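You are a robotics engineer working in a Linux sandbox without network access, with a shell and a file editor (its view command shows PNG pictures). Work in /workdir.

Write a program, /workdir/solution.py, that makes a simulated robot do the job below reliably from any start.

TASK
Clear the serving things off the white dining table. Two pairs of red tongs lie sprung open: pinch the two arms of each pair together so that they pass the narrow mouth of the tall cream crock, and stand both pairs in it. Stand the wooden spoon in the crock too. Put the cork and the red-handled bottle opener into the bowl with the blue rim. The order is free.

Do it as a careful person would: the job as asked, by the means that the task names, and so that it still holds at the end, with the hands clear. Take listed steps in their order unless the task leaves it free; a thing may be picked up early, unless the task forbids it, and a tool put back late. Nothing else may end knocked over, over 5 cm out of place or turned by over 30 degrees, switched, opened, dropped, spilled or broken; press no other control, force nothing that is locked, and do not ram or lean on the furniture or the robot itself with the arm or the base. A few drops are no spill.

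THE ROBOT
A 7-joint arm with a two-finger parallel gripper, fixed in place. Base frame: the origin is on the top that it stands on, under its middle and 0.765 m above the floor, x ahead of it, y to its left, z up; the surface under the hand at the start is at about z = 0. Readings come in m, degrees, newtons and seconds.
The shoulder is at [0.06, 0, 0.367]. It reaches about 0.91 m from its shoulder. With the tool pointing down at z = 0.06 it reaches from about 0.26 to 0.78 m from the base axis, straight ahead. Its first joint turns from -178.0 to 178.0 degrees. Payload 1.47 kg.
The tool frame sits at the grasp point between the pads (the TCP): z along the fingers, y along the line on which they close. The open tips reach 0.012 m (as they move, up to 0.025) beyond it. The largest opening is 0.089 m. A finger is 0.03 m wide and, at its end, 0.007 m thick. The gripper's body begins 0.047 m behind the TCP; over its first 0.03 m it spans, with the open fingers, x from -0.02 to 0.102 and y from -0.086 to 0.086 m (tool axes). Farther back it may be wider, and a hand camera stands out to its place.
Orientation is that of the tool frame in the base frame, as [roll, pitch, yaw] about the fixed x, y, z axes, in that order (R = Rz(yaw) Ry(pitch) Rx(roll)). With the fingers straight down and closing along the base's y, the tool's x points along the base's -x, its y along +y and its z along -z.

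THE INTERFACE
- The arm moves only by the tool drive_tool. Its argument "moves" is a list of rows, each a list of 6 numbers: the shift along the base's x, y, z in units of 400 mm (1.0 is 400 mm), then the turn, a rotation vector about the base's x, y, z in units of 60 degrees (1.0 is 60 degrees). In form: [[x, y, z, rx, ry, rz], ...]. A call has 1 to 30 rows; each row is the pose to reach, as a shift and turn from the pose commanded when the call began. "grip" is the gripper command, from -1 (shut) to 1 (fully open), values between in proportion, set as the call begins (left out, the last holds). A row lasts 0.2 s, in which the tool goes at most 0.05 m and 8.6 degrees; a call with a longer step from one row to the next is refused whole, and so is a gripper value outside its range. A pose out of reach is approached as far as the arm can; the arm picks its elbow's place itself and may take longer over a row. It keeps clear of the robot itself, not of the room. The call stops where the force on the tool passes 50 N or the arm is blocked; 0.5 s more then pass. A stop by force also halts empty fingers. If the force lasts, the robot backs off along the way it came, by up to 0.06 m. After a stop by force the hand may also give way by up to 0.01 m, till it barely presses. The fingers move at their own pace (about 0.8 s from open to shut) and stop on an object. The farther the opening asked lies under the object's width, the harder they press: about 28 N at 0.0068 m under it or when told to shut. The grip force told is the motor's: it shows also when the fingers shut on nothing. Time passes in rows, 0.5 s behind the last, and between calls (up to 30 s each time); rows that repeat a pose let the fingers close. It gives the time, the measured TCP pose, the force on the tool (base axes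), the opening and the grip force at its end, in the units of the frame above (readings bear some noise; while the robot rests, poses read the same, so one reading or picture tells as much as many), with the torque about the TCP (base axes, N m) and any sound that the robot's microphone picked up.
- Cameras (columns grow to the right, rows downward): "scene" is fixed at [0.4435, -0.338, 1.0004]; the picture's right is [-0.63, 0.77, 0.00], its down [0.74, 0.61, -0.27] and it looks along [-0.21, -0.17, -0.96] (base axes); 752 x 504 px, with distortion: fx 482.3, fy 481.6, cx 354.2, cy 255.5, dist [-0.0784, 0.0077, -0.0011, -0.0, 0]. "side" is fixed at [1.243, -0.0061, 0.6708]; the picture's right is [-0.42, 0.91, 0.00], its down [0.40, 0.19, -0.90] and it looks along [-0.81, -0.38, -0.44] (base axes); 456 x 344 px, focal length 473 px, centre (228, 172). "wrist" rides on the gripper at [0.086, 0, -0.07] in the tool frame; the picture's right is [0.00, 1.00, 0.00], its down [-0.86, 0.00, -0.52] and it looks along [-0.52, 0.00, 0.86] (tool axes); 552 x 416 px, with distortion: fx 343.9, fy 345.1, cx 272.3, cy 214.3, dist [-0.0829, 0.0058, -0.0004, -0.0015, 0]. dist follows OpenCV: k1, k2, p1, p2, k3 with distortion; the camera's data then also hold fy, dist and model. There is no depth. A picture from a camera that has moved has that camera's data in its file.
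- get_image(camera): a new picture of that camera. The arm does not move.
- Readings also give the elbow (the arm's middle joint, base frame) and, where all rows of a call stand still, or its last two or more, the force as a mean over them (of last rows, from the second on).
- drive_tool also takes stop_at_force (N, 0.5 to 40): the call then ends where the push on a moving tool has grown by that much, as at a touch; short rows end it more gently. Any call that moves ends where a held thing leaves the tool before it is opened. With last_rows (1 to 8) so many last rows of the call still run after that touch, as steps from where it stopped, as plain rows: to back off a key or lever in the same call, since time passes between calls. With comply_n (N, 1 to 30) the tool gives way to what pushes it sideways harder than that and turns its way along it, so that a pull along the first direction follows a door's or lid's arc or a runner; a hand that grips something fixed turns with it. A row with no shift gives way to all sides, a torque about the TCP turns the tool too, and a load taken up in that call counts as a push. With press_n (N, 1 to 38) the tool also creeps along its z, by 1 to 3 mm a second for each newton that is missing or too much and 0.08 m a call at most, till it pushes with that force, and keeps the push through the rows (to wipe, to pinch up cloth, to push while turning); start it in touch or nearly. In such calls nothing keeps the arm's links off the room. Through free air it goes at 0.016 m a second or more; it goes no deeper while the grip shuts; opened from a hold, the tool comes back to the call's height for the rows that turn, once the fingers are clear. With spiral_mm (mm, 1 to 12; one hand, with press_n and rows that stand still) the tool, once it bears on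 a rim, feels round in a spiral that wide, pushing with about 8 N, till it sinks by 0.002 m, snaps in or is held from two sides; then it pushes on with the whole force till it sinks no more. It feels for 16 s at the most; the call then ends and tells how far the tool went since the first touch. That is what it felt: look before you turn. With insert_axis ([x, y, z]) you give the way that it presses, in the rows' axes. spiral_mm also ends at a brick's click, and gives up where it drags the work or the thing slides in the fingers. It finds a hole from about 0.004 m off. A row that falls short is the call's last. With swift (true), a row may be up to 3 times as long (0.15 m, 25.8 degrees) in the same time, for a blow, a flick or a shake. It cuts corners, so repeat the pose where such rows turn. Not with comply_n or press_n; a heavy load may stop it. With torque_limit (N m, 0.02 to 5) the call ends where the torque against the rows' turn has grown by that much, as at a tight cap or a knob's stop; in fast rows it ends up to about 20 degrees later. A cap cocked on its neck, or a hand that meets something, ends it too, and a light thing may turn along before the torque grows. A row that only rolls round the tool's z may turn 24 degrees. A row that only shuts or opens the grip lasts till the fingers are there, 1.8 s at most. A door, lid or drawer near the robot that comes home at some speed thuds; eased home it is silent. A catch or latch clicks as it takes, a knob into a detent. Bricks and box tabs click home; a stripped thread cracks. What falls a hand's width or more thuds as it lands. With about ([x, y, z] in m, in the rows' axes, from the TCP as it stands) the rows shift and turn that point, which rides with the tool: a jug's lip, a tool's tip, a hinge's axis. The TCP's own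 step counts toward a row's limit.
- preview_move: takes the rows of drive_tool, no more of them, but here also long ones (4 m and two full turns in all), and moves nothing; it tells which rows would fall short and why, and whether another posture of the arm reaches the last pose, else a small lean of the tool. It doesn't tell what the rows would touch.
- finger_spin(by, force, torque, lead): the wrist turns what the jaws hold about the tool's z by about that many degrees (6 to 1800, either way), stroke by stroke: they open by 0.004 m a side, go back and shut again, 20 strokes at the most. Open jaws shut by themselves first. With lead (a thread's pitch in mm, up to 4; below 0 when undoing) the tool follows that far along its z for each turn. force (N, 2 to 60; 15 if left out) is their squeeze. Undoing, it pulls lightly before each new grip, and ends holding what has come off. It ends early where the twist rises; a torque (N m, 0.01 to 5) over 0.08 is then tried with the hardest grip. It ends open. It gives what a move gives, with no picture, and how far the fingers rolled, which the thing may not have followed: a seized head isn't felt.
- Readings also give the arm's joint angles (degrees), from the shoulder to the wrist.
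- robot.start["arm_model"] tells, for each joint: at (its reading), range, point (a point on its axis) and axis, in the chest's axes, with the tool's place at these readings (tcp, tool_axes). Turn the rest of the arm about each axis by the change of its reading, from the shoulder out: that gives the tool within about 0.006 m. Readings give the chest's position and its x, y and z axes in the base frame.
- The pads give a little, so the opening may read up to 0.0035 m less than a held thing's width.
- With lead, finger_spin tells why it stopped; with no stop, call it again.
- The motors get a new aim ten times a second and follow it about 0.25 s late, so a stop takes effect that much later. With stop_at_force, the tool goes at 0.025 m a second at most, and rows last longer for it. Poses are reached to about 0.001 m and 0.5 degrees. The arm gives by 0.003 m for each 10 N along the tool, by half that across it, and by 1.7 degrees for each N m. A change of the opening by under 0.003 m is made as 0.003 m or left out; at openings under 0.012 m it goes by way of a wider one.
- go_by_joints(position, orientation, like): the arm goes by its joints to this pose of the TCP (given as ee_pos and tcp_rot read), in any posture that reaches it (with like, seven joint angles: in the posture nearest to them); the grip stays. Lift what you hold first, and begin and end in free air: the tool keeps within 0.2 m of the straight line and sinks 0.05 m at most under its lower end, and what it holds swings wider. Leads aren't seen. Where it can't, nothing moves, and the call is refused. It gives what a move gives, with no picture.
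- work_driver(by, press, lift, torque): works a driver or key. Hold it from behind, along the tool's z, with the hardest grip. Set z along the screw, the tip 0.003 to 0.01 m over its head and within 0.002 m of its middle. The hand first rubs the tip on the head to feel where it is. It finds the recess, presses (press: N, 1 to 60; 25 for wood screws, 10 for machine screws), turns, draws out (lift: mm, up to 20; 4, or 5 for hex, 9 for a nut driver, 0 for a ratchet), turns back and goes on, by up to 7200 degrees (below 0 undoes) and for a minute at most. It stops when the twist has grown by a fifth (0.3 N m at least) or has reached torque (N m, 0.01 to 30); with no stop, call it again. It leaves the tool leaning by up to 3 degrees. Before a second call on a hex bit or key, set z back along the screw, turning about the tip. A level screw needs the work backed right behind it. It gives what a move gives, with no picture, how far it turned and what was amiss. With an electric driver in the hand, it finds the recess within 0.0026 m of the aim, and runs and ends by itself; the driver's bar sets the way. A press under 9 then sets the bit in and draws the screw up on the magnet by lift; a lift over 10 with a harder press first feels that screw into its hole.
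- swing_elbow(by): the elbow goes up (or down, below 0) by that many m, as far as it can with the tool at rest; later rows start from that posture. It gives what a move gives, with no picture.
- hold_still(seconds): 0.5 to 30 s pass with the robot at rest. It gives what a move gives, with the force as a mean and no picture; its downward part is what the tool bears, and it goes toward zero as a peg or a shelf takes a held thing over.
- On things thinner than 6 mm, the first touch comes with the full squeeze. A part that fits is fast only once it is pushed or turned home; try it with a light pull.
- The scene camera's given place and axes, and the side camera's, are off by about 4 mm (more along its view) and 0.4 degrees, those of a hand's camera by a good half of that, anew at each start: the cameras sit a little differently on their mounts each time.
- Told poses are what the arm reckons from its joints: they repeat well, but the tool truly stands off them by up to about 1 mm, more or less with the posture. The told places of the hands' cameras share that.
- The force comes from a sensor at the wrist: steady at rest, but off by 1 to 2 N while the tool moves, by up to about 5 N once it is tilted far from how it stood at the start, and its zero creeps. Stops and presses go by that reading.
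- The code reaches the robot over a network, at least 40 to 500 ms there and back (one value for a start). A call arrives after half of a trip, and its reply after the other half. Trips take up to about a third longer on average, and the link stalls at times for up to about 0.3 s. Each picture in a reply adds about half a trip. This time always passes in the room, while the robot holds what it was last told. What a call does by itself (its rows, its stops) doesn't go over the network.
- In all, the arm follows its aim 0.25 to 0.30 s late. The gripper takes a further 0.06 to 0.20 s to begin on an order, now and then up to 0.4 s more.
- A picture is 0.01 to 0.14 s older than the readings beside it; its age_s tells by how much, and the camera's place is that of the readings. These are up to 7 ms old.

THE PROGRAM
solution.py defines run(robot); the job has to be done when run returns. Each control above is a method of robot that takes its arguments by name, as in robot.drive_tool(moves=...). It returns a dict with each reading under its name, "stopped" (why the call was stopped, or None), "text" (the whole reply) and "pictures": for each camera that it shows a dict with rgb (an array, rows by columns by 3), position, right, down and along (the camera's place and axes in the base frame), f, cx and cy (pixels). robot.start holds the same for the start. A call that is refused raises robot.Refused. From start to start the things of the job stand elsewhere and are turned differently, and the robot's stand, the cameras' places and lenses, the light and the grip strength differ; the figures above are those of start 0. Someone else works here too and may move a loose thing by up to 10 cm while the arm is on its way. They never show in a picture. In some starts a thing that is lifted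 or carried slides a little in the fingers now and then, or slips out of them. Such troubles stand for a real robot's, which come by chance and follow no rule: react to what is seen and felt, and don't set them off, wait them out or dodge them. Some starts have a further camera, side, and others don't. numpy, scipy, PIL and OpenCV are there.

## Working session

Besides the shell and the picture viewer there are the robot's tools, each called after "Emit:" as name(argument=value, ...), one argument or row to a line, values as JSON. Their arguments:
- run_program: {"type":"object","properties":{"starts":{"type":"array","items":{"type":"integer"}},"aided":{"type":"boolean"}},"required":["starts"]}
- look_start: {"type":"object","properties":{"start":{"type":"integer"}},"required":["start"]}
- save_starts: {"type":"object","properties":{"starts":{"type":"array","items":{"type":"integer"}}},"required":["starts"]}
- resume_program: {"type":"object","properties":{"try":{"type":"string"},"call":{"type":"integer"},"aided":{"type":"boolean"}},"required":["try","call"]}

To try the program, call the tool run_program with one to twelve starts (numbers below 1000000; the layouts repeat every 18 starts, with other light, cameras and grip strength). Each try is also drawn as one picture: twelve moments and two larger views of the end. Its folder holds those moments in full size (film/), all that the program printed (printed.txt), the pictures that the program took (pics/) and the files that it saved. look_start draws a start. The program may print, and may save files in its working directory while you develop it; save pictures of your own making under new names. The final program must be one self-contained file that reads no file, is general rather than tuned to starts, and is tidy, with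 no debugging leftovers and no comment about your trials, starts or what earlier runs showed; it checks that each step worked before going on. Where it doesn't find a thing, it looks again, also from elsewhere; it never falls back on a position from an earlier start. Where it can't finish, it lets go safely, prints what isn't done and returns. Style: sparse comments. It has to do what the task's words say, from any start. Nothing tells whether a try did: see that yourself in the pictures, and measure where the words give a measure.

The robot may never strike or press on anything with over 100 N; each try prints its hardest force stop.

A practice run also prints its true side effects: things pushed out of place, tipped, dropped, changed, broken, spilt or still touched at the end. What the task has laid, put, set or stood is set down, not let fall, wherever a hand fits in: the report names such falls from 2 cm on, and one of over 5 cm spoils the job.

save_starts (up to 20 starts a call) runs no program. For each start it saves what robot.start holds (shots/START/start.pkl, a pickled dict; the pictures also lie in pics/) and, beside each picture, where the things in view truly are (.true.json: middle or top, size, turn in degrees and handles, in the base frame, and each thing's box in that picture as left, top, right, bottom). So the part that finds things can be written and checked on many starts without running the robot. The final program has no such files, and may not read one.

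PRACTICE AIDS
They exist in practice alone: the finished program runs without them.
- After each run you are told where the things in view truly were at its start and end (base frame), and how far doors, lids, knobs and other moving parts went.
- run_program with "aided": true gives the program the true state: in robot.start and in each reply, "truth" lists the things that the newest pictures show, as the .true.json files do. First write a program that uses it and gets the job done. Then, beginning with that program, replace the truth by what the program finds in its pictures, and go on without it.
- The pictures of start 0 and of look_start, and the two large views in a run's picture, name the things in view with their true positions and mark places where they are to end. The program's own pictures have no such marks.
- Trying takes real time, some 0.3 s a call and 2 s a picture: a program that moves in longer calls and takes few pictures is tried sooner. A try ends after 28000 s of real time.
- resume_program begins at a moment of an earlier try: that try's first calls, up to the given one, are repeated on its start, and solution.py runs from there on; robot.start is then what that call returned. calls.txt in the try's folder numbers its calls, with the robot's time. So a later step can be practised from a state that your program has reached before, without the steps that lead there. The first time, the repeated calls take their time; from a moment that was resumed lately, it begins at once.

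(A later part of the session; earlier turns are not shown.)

```bash
cd /workdir && cat src/20_motion.py src/35_plan.py src/38_world.py
```

```text
# ---------------------------------------------------------------- planning

# Each track is a row of tool poses that begins in free air.
Ways = collections.namedtuple("Ways", "tracks prices")
AMPLE = 0.025
JOINT_WEIGHT = np.array([1.2, 1.2, 0.8, 0.8, 0.5, 0.5, 0.35])


def gather(pairs):
    tracks, prices = zip(*pairs) if pairs else (np.zeros((0, 1, 4, 4)), ())
    return Ways(np.array(tracks), np.array(prices, float))


def joint_distance(a, b):
    return norm((a - b) * JOINT_WEIGHT, axis=-1)


class Planner:
    def __init__(self, arm):
        self.arm = arm
        self.rng = np.random.default_rng(1)

    def shortlist(self, room, ways, hand, count):
        """The cheapest ways that are in reach and clear for the hand, and their prices."""
        stretch = self.arm.stretch(ways.tracks).max(1)
        prices = ways.prices + 400 * np.maximum(stretch - 0.93, 0) ** 2
        order = np.argsort(prices, kind="stable")
        order = order[(stretch[order] < 0.988) & np.isfinite(prices[order])]
        able = np.zeros(0, int)
        while len(order) and len(able) < count:
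            batch, order = order[:100], order[100:]
            batch = batch[room.hand_gap(ways.tracks[batch, -1], hand) > 0]
            able = np.r_[able, batch[room.hand_gap(ways.tracks[batch], hand).min(1) > 0]]
        prices[able] += 25 * np.maximum(0.012 - room.hand_gap(ways.tracks[able], hand[:len(PALM)]).min(1), 0)
        return able[np.argsort(prices[able], kind="stable")[:count]], prices

    def postures(self, room, ways, hand, now):
        """Clear postures for the best ways: each one's way, the joints along it, and a cost."""
        arm, tracks = self.arm, ways.tracks
        able, prices = self.shortlist(room, ways, hand, 60)
        which = np.repeat(able, max(16, 240 // max(len(able), 1)))
        if len(which):
            seeds = arm.seeds(tracks[which, 0], self.rng)
            seeds[np.unique(which, return_index=True)[1]] = now
            q, ok = arm.solve(tracks[which, 0], seeds, 22)
            which, path = which[ok], [q[ok]]
        if not len(which):
            return which, np.zeros((0, tracks.shape[1], 7)), np.zeros(0)
        good = np.ones(len(which), bool)
        for k in range(1, tracks.shape[1]):
            q, ok = arm.solve(tracks[which, k], path[-1], 6)
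            good &= ok & (np.abs(q - path[-1]).max(1) < rad(30))
            path.append(q)
        path = np.stack(path, 1)
        slack = arm.slack(path).min(1)
        good &= (slack > rad(12)) & (path[..., 3].min(1) > rad(35)) & (np.abs(path[..., 2]).max(1) < rad(110))
        which, path, slack = which[good], path[good], slack[good]
        if not len(which):
            return which, path, np.zeros(0)
        gap = room.arm_gap(arm, path, hand).min(1)
        links = room.arm_gap(arm, path, hand[:7]).min(1)
        cost = (prices[which] + 60 * np.maximum(0.025 - links, 0) + 3 * np.maximum(rad(30) - slack, 0)
                + 0.15 * np.abs(path[:, 0, [2, 4]]).sum(1)
                + 0.15 * joint_distance(path[:, 0], now))
        return which[gap > 0], path[gap > 0], cost[gap > 0]

    def offers(self, room, ways, hand, now):
        """Ways with a posture to begin them in: first from the cheapest, then from ever wider samples."""
        for share in (1, 0.5, 0.15, 0.04):
            prices = np.where(self.rng.random(len(ways.prices)) < share, ways.prices, np.inf)
            which, paths, costs = self.postures(room, Ways(ways.tracks, prices), hand, now)
            yield from ((which[k], paths[k, 0]) for k in np.argsort(costs))

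    def straight(self, room, q, poses, hand):
        """The gaps on the way from the posture q straight through these poses, and the posture at the end."""
        path = [q]
        for B in poses:
            A = self.arm.tool_at(path[-1])
            steps = int(max(norm(B[:3, 3] - A[:3, 3]) / 0.02, norm(turn_between(A, B)) / 0.08)) + 1
            for t in np.linspace(0, 1, steps + 1)[1:]:
                q, ok = self.arm.solve(blend(A, B, t)[None], path[-1][None], 4)
                if not ok[0] or self.arm.slack(q[0]) < rad(4) or np.abs(q - path[-1]).max() > rad(20):
                    return np.array([0, -np.inf]), q[0]
                path.append(q[0])
        return room.arm_gap(self.arm, np.array(path), hand), path[-1]

    def standoff(self, room, q, hand):
        """The posture with ample room, or with the most, to which a short straight move leads from q."""
        arm, tool, lengths = self.arm, self.arm.tool_at(q), 0.02 * np.arange(7)
        directions = unit(np.r_[[Z, -tool[:3, 2]], circle(1, 1, 8), circle(1, 0.2, 8)])
        path, able = [np.tile(q, (len(directions), 1))], [np.ones(len(directions), bool)]
        for length in lengths[1:]:
            step, ok = arm.solve(np.array([pose(length * way) @ tool for way in directions]), path[-1], 5)
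            ok &= (np.abs(step - path[-1]).max(1) < rad(12)) & (arm.slack(step) > rad(10))
            path.append(step)
            able.append(able[-1] & ok)
        gaps = room.arm_gap(arm, np.array(path), hand)
        worth = np.where(able & (np.minimum.accumulate(gaps) > gaps[0] - 0.002),
                         np.minimum(gaps, AMPLE) - 0.04 * lengths[:, None], -np.inf)
        step, way = np.unravel_index(worth.argmax(), worth.shape)
        return path[step][way] if step else q

    def route(self, room, a, b, hand, toll=None):
        """Joint waypoints from a to b, by a lazily checked roadmap; toll prices the tool's poses."""
        arm, rng = self.arm, self.rng
        spare = np.minimum(room.arm_gap(arm, np.array([a, b]), hand) - 0.002, 0.02)

        def price(p, q):
            way = np.linspace(p, q, int(joint_distance(p, q) / 0.045) + 3)
            need = np.minimum(0.02, np.minimum(spare[0] + 0.05 * joint_distance(way, a),
                                               spare[1] + 0.05 * joint_distance(way, b)))
            if (room.arm_gap(arm, way, hand) < need).any():
                return np.inf
            return 0.15 + joint_distance(p, q) * (1 + (toll(arm.tool_at(way)) if toll else 0))

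        direct = price(a, b)
        if direct < 0.2 + 1.15 * joint_distance(a, b):
            return [a, b]
        A, B = arm.tool_at(a), arm.tool_at(b)
        for count, spread in ((120, 0.25), (260, 0.6), (400, 0.35), (500, 0.8)):
            t = np.clip(rng.uniform(-0.2, 1.2, count), 0, 1)
            seeds = a + t[:, None] * (b - a)
            poses = np.array([pose(rng.normal(0, 0.15 * spread, 3) + rng.uniform(0, 0.2 + spread / 3) * Z)
                              @ blend(A, B, s) for s in t])
            nodes = np.r_[arm.solve(poses, seeds, 12)[0],
                          seeds + rng.normal(0, spread, (count, 7)) - rng.uniform(0, 0.6, (count, 1)) * np.eye(7)[1]]
            nodes = nodes[(arm.slack(nodes) > rad(10)) & (nodes[:, 3] > rad(22))]
            nodes = np.r_[[a, b], nodes[room.arm_gap(arm, nodes, hand) > AMPLE]]
            cost = 0.15 + joint_distance(nodes[:, None], nodes)
            if toll:
                own = np.array([toll(T[None]) for T in arm.tool_at(nodes)])
                cost += (cost - 0.15) * (own[:, None] + own) / 2
            known = np.zeros(cost.shape, bool)
            cost[0, 1], known[0, 1] = direct, True
            for _ in range(900):
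                total, before = dijkstra(cost, indices=0, return_predecessors=True)
                if not np.isfinite(total[1]):
                    break
                way = [1]
                while way[0]:
                    way.insert(0, before[way[0]])
                open_edges = [(i, j) for i, j in zip(way, way[1:]) if not known[i, j]]
                if not open_edges:
                    return list(nodes[way])
                for i, j in open_edges:
                    cost[i, j] = cost[j, i] = price(nodes[i], nodes[j])
                    known[i, j] = known[j, i] = True
            if np.isfinite(direct):
                return [a, b]
        raise NoWay("no clear way for the arm")


# ---------------------------------------------------------------- driving

class Driver:
    def __init__(self, robot, arm):
        self.robot, self.arm = robot, arm
        self.reading = robot.start

    @property
    def tool(self):
        turn = Rotation.from_euler("xyz", self.reading["tcp_rot"], degrees=True)
        return pose(self.reading["ee_pos"], turn.as_rotvec())

    @property
    def joints(self):
        return rad(self.reading["joint angles"])

    @property
    def opening(self):
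        return self.reading["grip_width"]

    @property
    def force(self):
        return np.array(self.reading["force"])

    def rest(self, seconds=0.5):
        self.reading = self.robot.hold_still(seconds=seconds)

    def grip(self, opening):
        order = float(np.clip(2 * opening / OPEN - 1, -1, 1))
        self.reading = self.robot.drive_tool(moves=[[0] * 6] * 3, grip=order)

    def through(self, poses, speed=0.12, guard=None):
        """Straight moves through these poses; tells why the robot stopped early, or None."""
        rows, last = [], self.tool
        for T in poses:
            steps = max(norm(T[:3, 3] - last[:3, 3]) / (0.2 * speed),
                        norm(turn_between(last, T)) / min(rad(7), 0.9 * speed))
            rows += [blend(last, T, t) for t in np.linspace(0, 1, int(steps) + 2)[1:]]
            last = T
        rows.append(last)
        options = {"stop_at_force": guard} if guard else {}
        for part in np.array_split(rows, -(-len(rows) // 30)):
            here = self.tool
            moves = np.c_[(part[:, :3, 3] - here[:3, 3]) / 0.4, turn_between(here, part) / rad(60)]
            self.reading = self.robot.drive_tool(moves=moves.tolist(), **options)
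            if self.reading["stopped"]:
                return self.reading["stopped"]
            if norm((self.tool - part[-1])[:3, 3]) > 0.015 or norm(turn_between(self.tool, part[-1])) > rad(5):
                return "it fell short"
        return None

    def swing(self, a, b, splits=2):
        """A joint move, in halves if the robot refuses it; tells why the robot stopped early, or None."""
        T = self.arm.tool_at(b)
        angles = Rotation.from_matrix(T[:3, :3]).as_euler("xyz", degrees=True)
        try:
            self.reading = self.robot.go_by_joints(position=T[:3, 3].tolist(), orientation=angles.tolist(),
                                                   like=np.degrees(b).tolist())
        except self.robot.Refused:
            if not splits:
                return self.through([T])
            return self.swing(a, (a + b) / 2, splits - 1) or self.swing((a + b) / 2, b, splits - 1)
        return self.reading["stopped"]


# ---------------------------------------------------------------- ways to take and to set down

Slot = collections.namedtuple("Slot", "entry leans")
# Lines in the crock, by their offsets at the floor and at the rim: ahead of the hand and to its left.
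# Each thing enters behind the last and is leant forward to keep the mouth free; the second tongs lean
# back and aside, so that the two hinges pass each other.
SPOON_SLOT = Slot(((0.008, 0), (0.002, 0)), [((0.008, 0), (0.017, 0.021))])
TONGS_SLOTS = (Slot(((-0.026, -0.004), (-0.013, -0.003)), [((-0.02, -0.003), (0.018, -0.006))]),
               Slot(((-0.026, 0), (-0.015, 0)), [((-0.013, -0.003), (-0.024, 0.012)), ((-0.025, 0), (-0.022, -0.014)),
                                                 ((-0.022, 0), (-0.024, 0.01))]))
HOVER = 0.23
BOWL_RELEASE = 0.01


def about(point, turn):
    return pose(point) @ pose(turn=turn) @ pose(-np.asarray(point))


def shifted(T, shift):
    return pose(shift) @ T


def track_to(T, back):
    return np.stack([shifted(T, back), shifted(T, back / 2), T], -3)


def carried(kind, grip):
    return np.c_[carry(grip, kind.spheres[:, :3]), kind.spheres[:, 3:]]


def cork_grips(thing, bearings, heights, lowest):
    """Tool poses, with prices, that come to the cork from these directions."""
    choices = itertools.product(bearings, (90, 75, 60, 48, 38, 29), (1, -1), heights)
    return [(tool_on(thing.middle + up * Z, heading(a), rad(pitch), flip, lowest + up), abs(pitch - 70) / 100 + 8 * up)
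            for a, pitch, flip, up in choices]


def lying_grips(thing, final):
    """Tool poses, with prices, across a lying thing; one for the crock is taken slantwise at its back end."""
    kind, along, lift = thing.kind, unit(thing.at[:3, 0] * (1, 1, 0)), 0
    pitches, flips, ideal = (35, 45, 60, 75, 90, 105, 120, 135, 145), (1, -1), (kind.balance, 90, 100)
    rolls = (0, -10, 10, -18, 18) if final else (0, -15, 15, -28, 28)
    if kind is CORK:
        stations = (0,)
    elif kind is OPENER:
        stations, ideal = (0.025, 0.04, 0.055, 0.07) + (0.01,) * (not final), (0.045, 90, 100)
    elif thing.on_edge:
        stations, rolls, lift = () if final else (0.03, 0.06, 0.09, 0.115, 0.15), (0, -15, 15), 0.009
    elif final:
        stations, rolls = (0.08, 0.07, 0.06) if kind is SPOON else (0.03,), (0,)
        pitches, flips, ideal = (54, 59, 64, 68), (-1,), (stations[0], 68 if kind is SPOON else 63, 12)
    else:
        stations = (0.03, 0.06, 0.09, 0.115, 0.145, 0.17) + (0.195,) * (kind is SPOON)
    tools = []
    for station, pitch, roll, flip in itertools.product(stations, pitches, rolls, flips):
        point = spot(thing.at, station * X) + lift * Z
        lowest = 0.001 + lift + (kind.span / 2 + 0.005) * abs(np.sin(rad(roll)))
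        tools.append((about(point, rad(roll) * along) @ tool_on(point, along, rad(pitch), flip, lowest),
                      6 * abs(station - ideal[0]) + abs(pitch - ideal[1]) / ideal[2] + abs(roll) / 40))
    return tools


def grips(thing, final):
    """Ways to take the thing. Those that are not final only serve to lay it elsewhere; a cork is taken by its ends."""
    x, y, z = thing.at[:3, 0]
    if abs(z) > 0.7:
        tools = cork_grips(thing, rad(np.arange(0, 360, 10)), (0, 0.015), 0.009)
    elif thing.kind is CORK and not final:
        tools = cork_grips(thing, np.arctan2(y, x) + rad(np.r_[30:151:10, 210:331:10]), (0,), 0.002)
    else:
        tools = lying_grips(thing, final)
    return gather([(track_to(T, 0.07 * unit(Z - slant * T[:3, 2])), price + 0.05 * slant)
                   for T, price in tools for slant in (0, 3)])


def grip_of(thing, tool):
    """The thing's pose in the tool once the pads have centred it; a cork's y axis is laid along the tool's."""
    grip = inv(tool) @ thing.at
    place, along = grip[:3, 3] * (1, 0, 1), grip[:3, 0] * (1, 0, 1)
    if thing.kind is CORK and norm(along) < 0.9:
        return frame(place, Y, X)
    return frame(place, along, np.cross(along, Y) if thing.kind is CORK else grip[:3, 2])


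def widths(kind, grip):
    """The thing's width in this grip, and an opening wide enough to come down around it."""
    if kind is CORK and abs(grip[1, 0]) > 0.7:
        return 0.044, 0.066
    if kind is TONGS and abs(grip[1, 2]) > 0.7:
        return 0.018, 0.038
    return kind.held_width, kind.span + (kind is TONGS) * max(inv(grip)[0, 3] - 0.03, 0) * 2 * TONGS_OPEN


def followed(track, before, now):
    """The track moved along with its thing, or None if the thing lies much otherwise than before."""
    a, b = before.at[:3, 0], now.at[:3, 0]
    if a @ b < np.cos(rad(8)) or norm(now.middle - before.middle) > 0.025:
        return None
    return shifted(about(before.middle, np.cross(a, b)[2] * Z), (now.middle - before.middle) * (1, 1, 0)) @ track


@functools.cache
def bowl_poses(kind):
    """Poses in which the thing touches the inside of a bowl at the origin, priced by how far it would settle.

    The opener is longer than the bowl is wide, so it goes in slantwise with one end on the bottom."""
    if kind is CORK:
        places = [(0, 0), *circle(0.02, 0, 8)[:, :2], *circle(0.03, 0, 12)[:, :2], *circle(0.037, 0, 12)[:, :2]]
        choices = itertools.product(range(-180, 180, 15), (0,), places)
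    else:
        choices = [(side * slope, roll, (-side * out, 0)) for side, slope, roll, out in itertools.product(
            (1, -1), (27, 33, 39, 46), (0, -20, 20, -35, 35), (0.018, 0.027, 0.036))]
    poses, prices = [], []
    for slope, roll, place in choices:
        T = pose((*place, 0), rad(slope) * Y) @ pose(turn=rad(roll) * X) @ pose(-(kind.back + kind.tip) / 2 * X)
        cloud = carry(T, kind.cloud)
        radius = norm(cloud[:, :2], axis=1)
        T = raised(T, (np.where(radius < 0.069, np.interp(radius, *BOWL_INSIDE.T), 0) - cloud[:, 2]).max())
        for a, drop in itertools.product(rad(np.arange(0, 360, 15)), (0.002, 0.007, 0.012)):
            poses.append(pose(drop * Z, a * Z) @ T)
            prices.append(50 * (spot(T, kind.balance * X)[2] + drop) + abs(roll) / 100)
    return np.array(poses), np.array(prices) - min(prices)


def into_bowl(kind, grip, bowl, taken):
    """Ways to lay the held thing in the bowl, clear of the points in it that are taken."""
    poses, prices = bowl_poses(kind)
    useful = (poses[:, 2, :3] @ grip[2, :3] < -0.45) & (prices < 1.6)
    poses, prices = poses[useful], prices[useful]
    tools = poses @ inv(grip)
    if len(taken):
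        tips = hand_spheres(kind.held_width + BOWL_RELEASE)[len(PALM):]
        spheres = np.r_[carried(kind, grip), tips[tips[:, 3] < 0.005]]
        near = cKDTree(taken[:, :2]).query(carry(tools, spheres[:, :3])[..., :2], distance_upper_bound=0.03)[0]
        prices = prices + 90 * np.maximum(spheres[:, 3] + 0.004 - near, 0).max(1)
    return Ways(track_to(shifted(tools, np.r_[bowl, 0]), 0.09 * Z), prices + 0.4 * np.maximum(-tools[:, 2, 0], 0))


def standing(kind, crock, bearing, line):
    """The thing's pose on this line in the crock, with its tip on the floor."""
    floor = pose((*crock, 0), bearing * Z)
    low, high = spot(floor, (*line[0], CROCK_FLOOR)), spot(floor, (*line[1], CROCK_RIM))
    return frame(low, low - high, -heading(bearing)) @ pose(-kind.tip * X)


def drawn_out(T, length):
    return T @ pose(-length * X)


def into_crock(kind, grip, crock, bearings, slot):
    """Ways into the crock and away. They begin beside it, where the hand's camera sees the rim."""
    pairs = []
    for bearing, price in bearings:
        entry = standing(kind, crock, bearing, slot.entry)
        down = [drawn_out(entry, length) @ inv(grip) for length in (HOVER, 0.15, 0.075, 0)]
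        leant = standing(kind, crock, bearing, slot.leans[0]) @ inv(grip)
        ahead, left = heading(bearing), heading(bearing + np.pi / 2)
        for side, back in itertools.product((0.125, -0.125), (0.11, 0.07)):
            beside = [shifted(down[0], shift) for shift in np.linspace(side * left - back * ahead, -0.07 * ahead, 3)]
            pairs.append(([*beside, *down, leant, leant @ pose(-0.09 * Z)], price + 4 * (0.11 - back)))
    return gather(pairs)


def on_rim(crock, direction):
    """Ways to pinch the crock's wall on the side to which it is to be drawn; so it slides without tipping."""
    point, tangent = np.r_[crock, CROCK_RIM - 0.007] + 0.041 * direction, np.cross(Z, direction)
    return gather([(track_to(tool_on(point, tangent, rad(90 + lean), flip, CROCK_RIM - 0.02), 0.06 * Z),
                    abs(lean) / 100) for lean in (0, -10, 10, -20, 20, -30, 30) for flip in (1, -1)])


# ---------------------------------------------------------------- what is where

KINDS = (TONGS, SPOON, OPENER, CORK)
FOR_BOWL = (OPENER, CORK)
CONTENTS = revolve([(0.045, CROCK_RIM), (0.075, 0.31), (0, 0.31)], 0.012)
REACH = 0.95


class World:
    def __init__(self, view):
        self.chart = Chart(view.place[:2] - view.axes[2, :2] * view.place[2] / view.axes[2, 2], 0.75, 0.003)
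        self.table = find_table(view, self.chart)
        self.bouquet = find_bouquet(view, self.chart)[0]
        self.vessels = {}
        self.loose, self.stood, self.laid = [], [], {}
        self.clutter = np.zeros((0, 3))
        self.mistakes, self.bumps, self.upset = [], [], set()

    @property
    def crock(self):
        return self.vessels[CROCK_LIP]

    @property
    def bowl(self):
        return self.vessels[BOWL_LIP]

    def lying(self, kind):
        return [thing for thing in self.loose if thing.kind is kind]

    def unplaced(self, kind):
        return kind.count - self.stood.count(kind) - (kind in self.laid)

    def taken_up(self, thing):
        """Notes that the thing is off the table; so it was in no vessel, whatever had been believed."""
        kind = thing.kind
        if not self.unplaced(kind):
            self.laid.pop(kind) if kind in FOR_BOWL else self.stood.remove(kind)
        self.loose.remove(thing)

    def let_go(self, thing):
        """Notes that the thing stands in the crock if it left the hand with its tip in there."""
        tip = spot(thing.at, thing.kind.tip * X)
        if thing.kind not in FOR_BOWL and CROCK_LIP in self.vessels:
            self.stood += [thing.kind] * bool(tip[2] < CROCK_RIM and norm(tip[:2] - self.crock) < 0.06)

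    def doubt(self, kind):
        """Notes that a step with this kind went wrong; what was in the bowl then has to be seen there again."""
        self.upset.add(kind)
        if kind in FOR_BOWL:
            self.laid = {}

    @contextlib.contextmanager
    def crock_at(self, xy):
        real, self.vessels[CROCK_LIP] = self.crock, xy
        yield
        self.vessels[CROCK_LIP] = real

    def vessel_clouds(self, emptied=None, without=None):
        contents = {CROCK_LIP: [CONTENTS] * bool(self.stood), BOWL_LIP: list(self.laid.values())}
        return [np.vstack([wall] + contents[rim] * (rim is not emptied)) + (*self.vessels[rim], 0)
                for rim, wall in ((CROCK_LIP, CROCK), (BOWL_LIP, BOWL)) if rim in self.vessels and rim is not without]

    def room(self, without=None, emptied=None):
        """The obstacles, but for one thing or vessel, or for what is in one vessel."""
        things = [thing.cloud for thing in self.loose if thing is not without]
        return Room(self.bouquet, self.vessel_clouds(emptied, without) + things + [self.clutter])

    def on_table(self, xy, margin=0.0):
        return ((depth_in(self.table, xy) > margin) & (norm(xy, axis=-1) < REACH)
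                & (norm(xy - self.bouquet, axis=-1) > VASE_RADIUS + margin)
                & (norm(np.maximum(np.maximum(STAND[0, :2] - xy, xy - STAND[1, :2]), 0), axis=-1) > max(margin, 0)))

    def past_fixtures(self, view):
        flowers = view.balls(np.array([(*self.bouquet, z) for z in (0.04, 0.11, 0.18, 0.32)]), (0.045,) * 3 + (0.11,))
        return view.without(flowers | view.silhouette([np.array(list(itertools.product(*STAND.T)))], np.eye(4)))

    def open_table(self, view, skip=None):
        """The view without all that is known to stand in it."""
        view = self.past_fixtures(view).without(view.silhouette(self.vessel_clouds(), np.eye(4)))
        for thing in self.loose:
            view = view if thing is skip else view.without(thing.mask(view))
        return view

    def spot_vessel(self, view, rim, anywhere=False):
        """Notes where the view shows the vessel, near its last place if it is still there; tells whether it does."""
        view = self.past_fixtures(view)
        known = self.vessels.get(rim)
        areas = [(self.chart.middle, 0.6)] if anywhere or known is None else [(known, 0.02), (known, 0.16)]
        fits = [find_rim(view, rim, *area, lambda xy: self.on_table(xy, 0.04)) for area in areas]
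        xy, score, _ = max(zip(fits, (0.05, 0)), key=lambda pair: pair[0][1] + pair[1])[0]
        if score > rim.sure:
            self.vessels[rim] = xy
        return score > rim.sure

    def spot_thing(self, view, kind, chart, skip=None, to_beat=0):
        def allowed(xy):
            fresh = [norm(xy - place, axis=-1) > 0.025 for mistaken, place in self.mistakes if mistaken is kind]
            return np.all([self.on_table(xy, 0.003 if kind is CORK else -0.015), *fresh], 0)

        # A kind is expected in its usual rest until a step with it has gone wrong.
        view, doubt = self.open_table(view, skip), -0.02 if kind in self.upset else 0.06
        rests = kind.rests if kind in self.upset or kind is CORK else kind.rests[:1]
        finds = [(thing, quality - doubt * rank) for rank, rest in enumerate(rests)
                 for thing, quality in search(view, kind, rest, chart, allowed)]
        return max([(None, max(kind.sure, to_beat)), *finds], key=lambda find: find[1])[0]

    def note(self, thing, former=None):
        self.loose = [other for other in self.loose if other is not former] + [thing]
        if former is None:
            self.clutter = self.clutter[cKDTree(thing.cloud[:, :2]).query(self.clutter[:, :2])[0] > 0.025]

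    def spot_in_bowl(self, view, kind):
        """Notes where the thing's colour shows in the bowl; tells whether it does."""
        chart = Chart(self.bowl, 0.06, 0.002)
        pixels = chart.pixels(view, 0.03)
        inside = sample(view.balls([np.r_[self.bowl, 0.05]], [0.062]) * view.seen, pixels)
        colour = np.uint8(sample(view.layers[kind.shape.colour], pixels) * inside > 0.6)
        xy = chart.xy[cv2.morphologyEx(colour, cv2.MORPH_OPEN, disc(2)) > 0]
        if len(xy) > 25:
            points = np.c_[xy, np.full(len(xy), 0.03)][::4]
            points = carry(leaning_opener(view, self.bowl), kind.cloud) if kind is OPENER else points
            self.laid[kind] = points - (*self.bowl, 0)
        return len(xy) > 25

    def survey(self, view):
        """Takes stock from a view of the whole table; tells which vessels it does not show."""
        self.table = cv2.convexHull(np.r_[self.table, find_table(view, self.chart)])[:, 0]
        bouquet, visible = find_bouquet(view, self.chart)
        if visible > 0.6:
            self.bouquet = bouquet
        lost = [rim for rim in (CROCK_LIP, BOWL_LIP) if not self.spot_vessel(view, rim)]
        self.loose = []
        for kind in KINDS:
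            if kind in FOR_BOWL and BOWL_LIP not in lost and self.spot_in_bowl(view, kind):
                continue
            for _ in range(kind.count):
                thing = self.spot_thing(view, kind, self.chart)
                if thing is None:
                    break
                self.loose.append(thing)
        self.clutter = find_clutter(self.open_table(view), self.chart, self.table)
        return lost
```

```bash
cd /workdir && sed -n 1,360p src/40_job.py
```

```text
# ---------------------------------------------------------------- the job

ORDER = (OPENER, CORK, SPOON, TONGS)
PARKED = rad([0, -35, 0, 125, 0, 90, 0])
COLUMN = np.array([(0.06, 0, z) for z in (0.13, 0.19, 0.25)])
CLEAR_HEIGHT = 0.56
RIM_OPENING = 0.032
PATIENCE = 9
Held = collections.namedtuple("Held", "kind grip")


def possible(plan, *arguments):
    """The plan's result, or None if there is no way."""
    try:
        return plan(*arguments)
    except NoWay:
        return None


def gripping(*openings):
    """The hand's spheres for work close to the table, with the fingers at each of these openings."""
    fingers = np.concatenate([hand_spheres(opening)[len(PALM):] for opening in openings])
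    return np.r_[hand_spheres(OPEN)[:len(PALM)], fingers - (0, 0, 0, 0.0015, 0)]


class Job:
    def __init__(self, robot):
        self.robot = robot
        self.mishaps = (Trouble, robot.Refused, ValueError, cv2.error)
        self.arm = Arm(robot.start)
        self.planner = Planner(self.arm)
        self.driver = Driver(robot, self.arm)
        eye = robot.start["pictures"]["wrist"]
        self.mount = inv(self.driver.tool) @ frame(eye["position"], eye["right"], eye["along"])
        self.scene_shift, self.aligned = np.zeros(3), False
        self.drawn, self.missed_grips, self.failed_parks = np.zeros(2), 0, []
        self.world = self.scene = self.held = self.as_taken = self.bearing = self.behind_crock = None

    # ------------------------------------------------------------ moving

    def hand(self):
        hand = hand_spheres(self.driver.opening)
        return np.r_[hand, carried(*self.held)] if self.held else hand

    def holding(self):
        return self.held is not None and self.driver.opening > 0.55 * self.held.kind.held_width

    def checked(self, stopped):
        if self.held and not self.holding():
            raise Trouble("it slipped out of the fingers")
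        if stopped:
            raise Trouble(f"the arm was stopped ({stopped})")

    def move(self, poses, speed=0.12, guard=None):
        self.checked(self.driver.through(poses, speed, guard))

    def feel(self, poses, speed, force):
        """Moves until something is touched; tells whether it was."""
        touched = self.driver.through(poses, speed, force) is not None
        self.checked(None)
        return touched

    def choose(self, room, ways, hand, accept=None):
        """The best way that the arm can follow, and the posture to begin it in."""
        refused = set()
        for way, q in self.planner.offers(room, ways, hand, self.driver.joints):
            if way not in refused:
                if accept is None or accept(ways.tracks[way]):
                    return ways.tracks[way], q
                refused.add(way)
                if len(refused) == 14:
                    break
        raise NoWay("the arm cannot get there")

    def clear(self, room, poses, hand, leeway):
        return self.planner.straight(room, self.driver.joints, poses, hand)[0].min() > -leeway

    def go(self, q, opening=None):
        """Goes to this posture: quickly where there is ample room, feeling its way where there is not."""
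        room, now = self.world.room(), self.driver.joints
        start = self.planner.standoff(room, now, self.hand())
        if start is not now:
            self.move([self.arm.tool_at(start)], 0.025, 10)
        if opening:
            self.driver.grip(opening)
        end = self.planner.standoff(room, q, self.hand())
        self.travel(end)
        if end is not q:
            self.move([self.arm.tool_at(q)], 0.025, 8)

    def travel(self, q):
        room, hand, target = self.world.room(), self.hand(), self.arm.tool_at(q)

        def toll(tools):
            xy = carry(tools @ self.held.grip, self.held.kind.balance * X[None])[:, 0, :2]
            return 4 * ramp(-depth_in(self.world.table, xy), -0.12, 0).mean()

        for _ in range(4):
            gaps, end = self.planner.straight(room, self.driver.joints, [target], hand)
            if self.arm.apart(end, q) < 0.035 and gaps.min() > min(gaps[0], gaps[-1], 0.02) - 0.003:
                return self.move([target], 0.16)
            if self.follow(self.planner.route(room, self.driver.joints, q, hand, toll if self.held else None)):
                return
        raise NoWay("the arm does not keep to its way")

    def follow(self, waypoints):
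        """Joint moves in short legs; tells whether the elbow and wrist kept to them."""
        for a, b in zip(waypoints, waypoints[1:]):
            legs = np.linspace(a, b, int(np.abs((b - a) * JOINT_WEIGHT).max() / rad(30)) + 2)
            for start, end in zip(legs, legs[1:]):
                self.checked(self.driver.swing(start, end))
                if self.arm.apart(self.driver.joints, end) > 0.035:
                    return False
        return True

    def withdraw(self):
        """Backs the hand out into free air."""
        room = self.world.room()
        for _ in range(3 if self.held else 1):
            tool = self.driver.tool
            if room.hand_gap(tool, self.hand()) > AMPLE:
                return
            goals = [shifted(tool, 0.09 * unit(up * Z - back * tool[:3, 2])) for up, back in ((1, 0), (1, 1), (0, 1))]
            gaps = [self.planner.straight(room, self.driver.joints, [T], self.hand())[0] for T in goals]
            self.driver.through([goals[np.argmax([g.mean() + g.min() for g in gaps])]], 0.025, 10)

    # ------------------------------------------------------------ looking

    def hiders(self, q):
        centres, radii, _ = self.arm.spheres(self.arm.frames(q), hand_spheres(self.driver.opening))
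        return np.r_[COLUMN, centres], np.r_[[0.07] * len(COLUMN), radii]

    def scene_view(self):
        picture = dict(self.robot.get_image(camera="scene")["pictures"]["scene"])
        picture["position"] = picture["position"] + self.scene_shift
        self.scene = View(picture, *self.hiders(self.driver.joints), False)
        return self.scene

    def wrist_view(self):
        fingers = hand_spheres(self.driver.opening)[len(PALM):]
        picture = self.robot.get_image(camera="wrist")["pictures"]["wrist"]
        return View(picture, carry(self.driver.tool, fingers[:, :3]), fingers[:, 3], True)

    def table_points(self):
        xy = self.world.chart.xy[::10, ::10].reshape(-1, 2)
        xy = xy[self.world.on_table(xy)]
        return np.c_[xy, np.zeros(len(xy))]

    def park(self):
        """Folds the arm away where it hides least of the table."""
        now = self.driver.joints
        pixels = self.scene.pixels(self.table_points())
        postures = np.array([PARKED + (a, 0, 0, 0, 0, 0, now[6]) for a in rad(np.arange(-160, 161, 10))])
        postures = postures[self.world.room().arm_gap(self.arm, postures, self.hand()) > 0.02]

        def price(q):
            hidden = sample(self.scene.balls(*self.hiders(q)).astype("f"), pixels).mean()
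            return hidden + 0.03 * abs(q[0] - now[0]) + sum(abs(q[0] - a) < rad(45) for a in self.failed_parks)

        q = min(postures, key=price)
        self.failed_parks.append(q[0])
        self.go(q)
        self.failed_parks = []

    def peer_at(self, point, distances):
        """A picture of this place from the hand's camera."""
        room, ways = self.world.room(emptied=CROCK_LIP), []
        for a, pitch, distance in itertools.product(rad(np.arange(0, 360, 30)), rad([88, 75, 60]), distances):
            along = np.cos(pitch) * heading(a) - np.sin(pitch) * Z
            if room.gap(point - np.linspace(0.1, distance, 12)[:, None] * along, 0.02 * np.ones(12), 0) > 0:
                eye = frame(point - distance * along, np.cross(along, Z), along)
                ways.append(([eye @ inv(self.mount)], 1 - np.sin(pitch) + distance))
        self.go(self.choose(self.world.room(), gather(ways), hand_spheres(OPEN) + (0, 0, 0, 0, AMPLE))[1], OPEN)
        return self.wrist_view()

    def sweep(self, found):
        """Looks over the table on this side of the bouquet, first where the scene camera sees least."""
        world, points = self.world, self.table_points()
        points = points[(points[:, :2] - world.bouquet) @ unit(world.chart.middle - world.bouquet) > -0.03]
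        worth = 1.2 - sample(world.open_table(self.scene).seen, self.scene.pixels(points))
        near = norm(points[:, None] - points, axis=-1) < 0.16
        for _ in range(7):
            best = np.argmax(near @ worth)
            worth[near[best]] = 0
            view = possible(self.peer_at, points[best], (0.42, 0.52))
            if view and found(view):
                return True
        return False

    def peer_at_vessel(self, rim, distances):
        """Looks at the vessel's last place; tells whether it shows there or nearby."""
        known = self.world.vessels.get(rim)
        view = known is not None and possible(self.peer_at, np.r_[known, rim.height], distances)
        return bool(view) and self.world.spot_vessel(view, rim)

    def take_stock(self):
        world = self.world
        self.park()
        for rim in world.survey(self.scene_view()):
            # Things that stand in the crock hide its rim, so the full crock is not sought any further.
            if rim is CROCK_LIP and not any(world.unplaced(kind) or world.lying(kind) for kind in (SPOON, TONGS)):
                continue
            if not self.peer_at_vessel(rim, (0.3, 0.4)):
                self.sweep(lambda view: world.spot_vessel(view, rim, True))
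        if not self.aligned:
            self.align_cameras()
            self.take_stock()

    def align_cameras(self):
        """Shifts the scene camera so that it agrees with the hand's camera about the vessels."""
        shifts, self.aligned = [], True
        for rim, before in list(self.world.vessels.items()):
            if self.peer_at_vessel(rim, (0.26, 0.32, 0.4)):
                shifts.append(self.world.vessels[rim] - before)
        shifts = [shift for shift in shifts if norm(shift) < 0.025]
        if shifts:
            self.scene_shift[:2] = np.mean(shifts, 0)

    def find_vessel(self, view, rim):
        """Finds the vessel anew; tells how far it is from where it was."""
        before = self.world.vessels[rim]
        if not (self.world.spot_vessel(view, rim) or self.world.spot_vessel(self.scene_view(), rim)):
            raise Trouble(f"the {rim.name} is not where it was")
        return norm(self.world.vessels[rim] - before)

    def find_grip(self, view, wide):
        """Finds how the held thing sits in the fingers now."""
        (kind, grip), tool = self.held, self.driver.tool
        at, quality = in_hand(view, kind, tool @ grip, spot(tool, 0.01 * Z), wide)
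        if quality < 0.5 and not wide:
            return self.find_grip(view, True)
        if quality >= 0.5:
            self.held = Held(kind, inv(tool) @ at)
        if quality < 0.5 or abs(self.held.grip[2, 0]) > 0.7:
            raise Trouble("it has turned too far in the fingers")

    # ------------------------------------------------------------ taking

    def plan_grip(self, thing, final):
        kind, world = thing.kind, self.world
        room, ways = world.room(thing), grips(thing, final)
        if not len(ways.prices):
            raise NoWay("it cannot be taken as it lies")

        def hand_for(track):
            return gripping(*np.linspace(*widths(kind, grip_of(thing, track[-1])), 3))

        hand = hand_for(ways.tracks[0])
        if final and kind in FOR_BOWL:
            task, prices = self.bowl_task(kind), {}
            able, _ = self.planner.shortlist(room, ways, hand, len(ways.prices))
            ways = Ways(ways.tracks[able], ways.prices[able])
            for k, track in enumerate(ways.tracks):
                grip = grip_of(thing, track[-1])
                key = (*np.round(9 * grip[:3, 0]), round(100 * inv(grip)[0, 3]))
                if key not in prices:
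                    best, price = self.planner.shortlist(*task(grip), 1)
                    prices[key] = min(price[best], default=np.inf)
                ways.prices[k] += prices[key]

        def accept(track):
            onward = self.plan_bowl if kind in FOR_BOWL else self.plan_crock
            return (room.hand_gap(track, hand_for(track)).min() >= 0
                    and (not final or possible(onward, kind, grip_of(thing, track[-1]))))

        return self.choose(room, ways, hand, accept)

    def refind(self, view, thing):
        world, kind = self.world, thing.kind
        seen, quality, free = settle(world.open_table(view, thing), thing, 0.008)
        missing = quality * free < kind.sure
        if missing or kind is CORK or thing.on_edge:
            chart = Chart(thing.middle[:2], 0.08 if kind is CORK and not missing else 0.3, 0.002)
            seen = (world.spot_thing(view, kind, chart, thing, quality * free - 0.03)
                    or (seen if quality > 0.8 * kind.sure and free > 0.3 else None))
        if seen is None:
            world.mistakes.append((kind, thing.middle[:2]))
            raise Trouble("it is not where it was seen")
        world.note(seen, thing)
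        return seen

    def take(self, thing, final, track, q):
        """Picks the thing up; tells whether this grip can take it straight to its place."""
        for _ in range(6):
            if track is None:
                plan = final and possible(self.plan_grip, thing, True)
                final, (track, q) = bool(plan), plan or self.plan_grip(thing, False)
            if q is not None:
                opening = widths(thing.kind, grip_of(thing, track[-1]))[1]
                self.go(q, opening)
            above = self.wrist_view()
            before, thing = thing, self.refind(above, thing)
            track, q = followed(track, before, thing), None
            if track is None or not self.clear(self.world.room(thing), track, gripping(opening), 0.002):
                track = None
                continue
            self.move(track[[0, -1]], 0.025, 6)
            if between_pads(above, self.world.open_table(self.wrist_view(), thing), thing, spot(track[-1], 0.01 * Z)):
                self.lift(thing, track[0])
                return final
            self.move(track[:1], 0.06)
        raise Trouble("it does not stay where it was seen")

    def lift(self, thing, above):
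        kind, grip = thing.kind, grip_of(thing, self.driver.tool)
        width, opening = widths(kind, grip)
        self.driver.grip(0)
        if not 0.6 * kind.held_width < self.driver.opening < 1.3 * width:
            self.missed_grips += 1
            self.driver.grip(opening)
            raise Trouble("the fingers did not close on it")
        self.held, self.missed_grips = Held(kind, grip), 0
        self.as_taken = Thing(kind, self.held_at()), grip
        self.world.taken_up(thing)
        self.move([above], 0.06)

    # ------------------------------------------------------------ setting down

    def release(self, opening):
        self.driver.grip(opening)
        self.note_empty_hand()

    def note_empty_hand(self):
        self.world.let_go(Thing(self.held.kind, self.held_at()))
        self.held = None

    def set_down(self, tool, beyond):
        """Lowers the held thing to this pose of the tool or a little beyond; tells how far short it came to rest."""
        if not self.feel([raised(tool, 0.012)], 0.025, 3.5):
            self.feel([raised(tool, -beyond)], 0.008, 2.5)
        return self.driver.tool[2, 3] - tool[2, 3]

    def bowl_task(self, kind):
        """A function that gives the room, the ways into the bowl and the hand for a grip."""
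        world = self.world
        if BOWL_LIP not in world.vessels:
            raise NoWay("the bowl was not found")
        room, hand = world.room(emptied=BOWL_LIP), gripping(kind.held_width + BOWL_RELEASE)
        taken = np.vstack([np.zeros((0, 3)), *world.laid.values(), *world.bumps])
        return lambda grip: (room, into_bowl(kind, grip, world.bowl, taken), hand)

    def plan_bowl(self, kind, grip):
        return self.choose(*self.bowl_task(kind)(grip))

    def lay_in_bowl(self):
        kind, world = self.held.kind, self.world
        for leeway in (0.012, 0.012, 0.012, 0.018, 0.028):
            track, q = self.plan_bowl(*self.held)
            self.go(q)
            planned = world.bowl
            moved = self.find_vessel(self.wrist_view(), BOWL_LIP)
            track = shifted(track, np.r_[world.bowl - planned, 0])
            hand = gripping(kind.held_width + BOWL_RELEASE)
            if moved > 0.02 or not self.clear(world.room(emptied=BOWL_LIP), track, hand, 0.004):
                continue
            self.move(track[:1], 0.06)
            if self.set_down(track[-1], 0.003) > leeway:
                cloud = carry(self.held_at(), kind.cloud)
```

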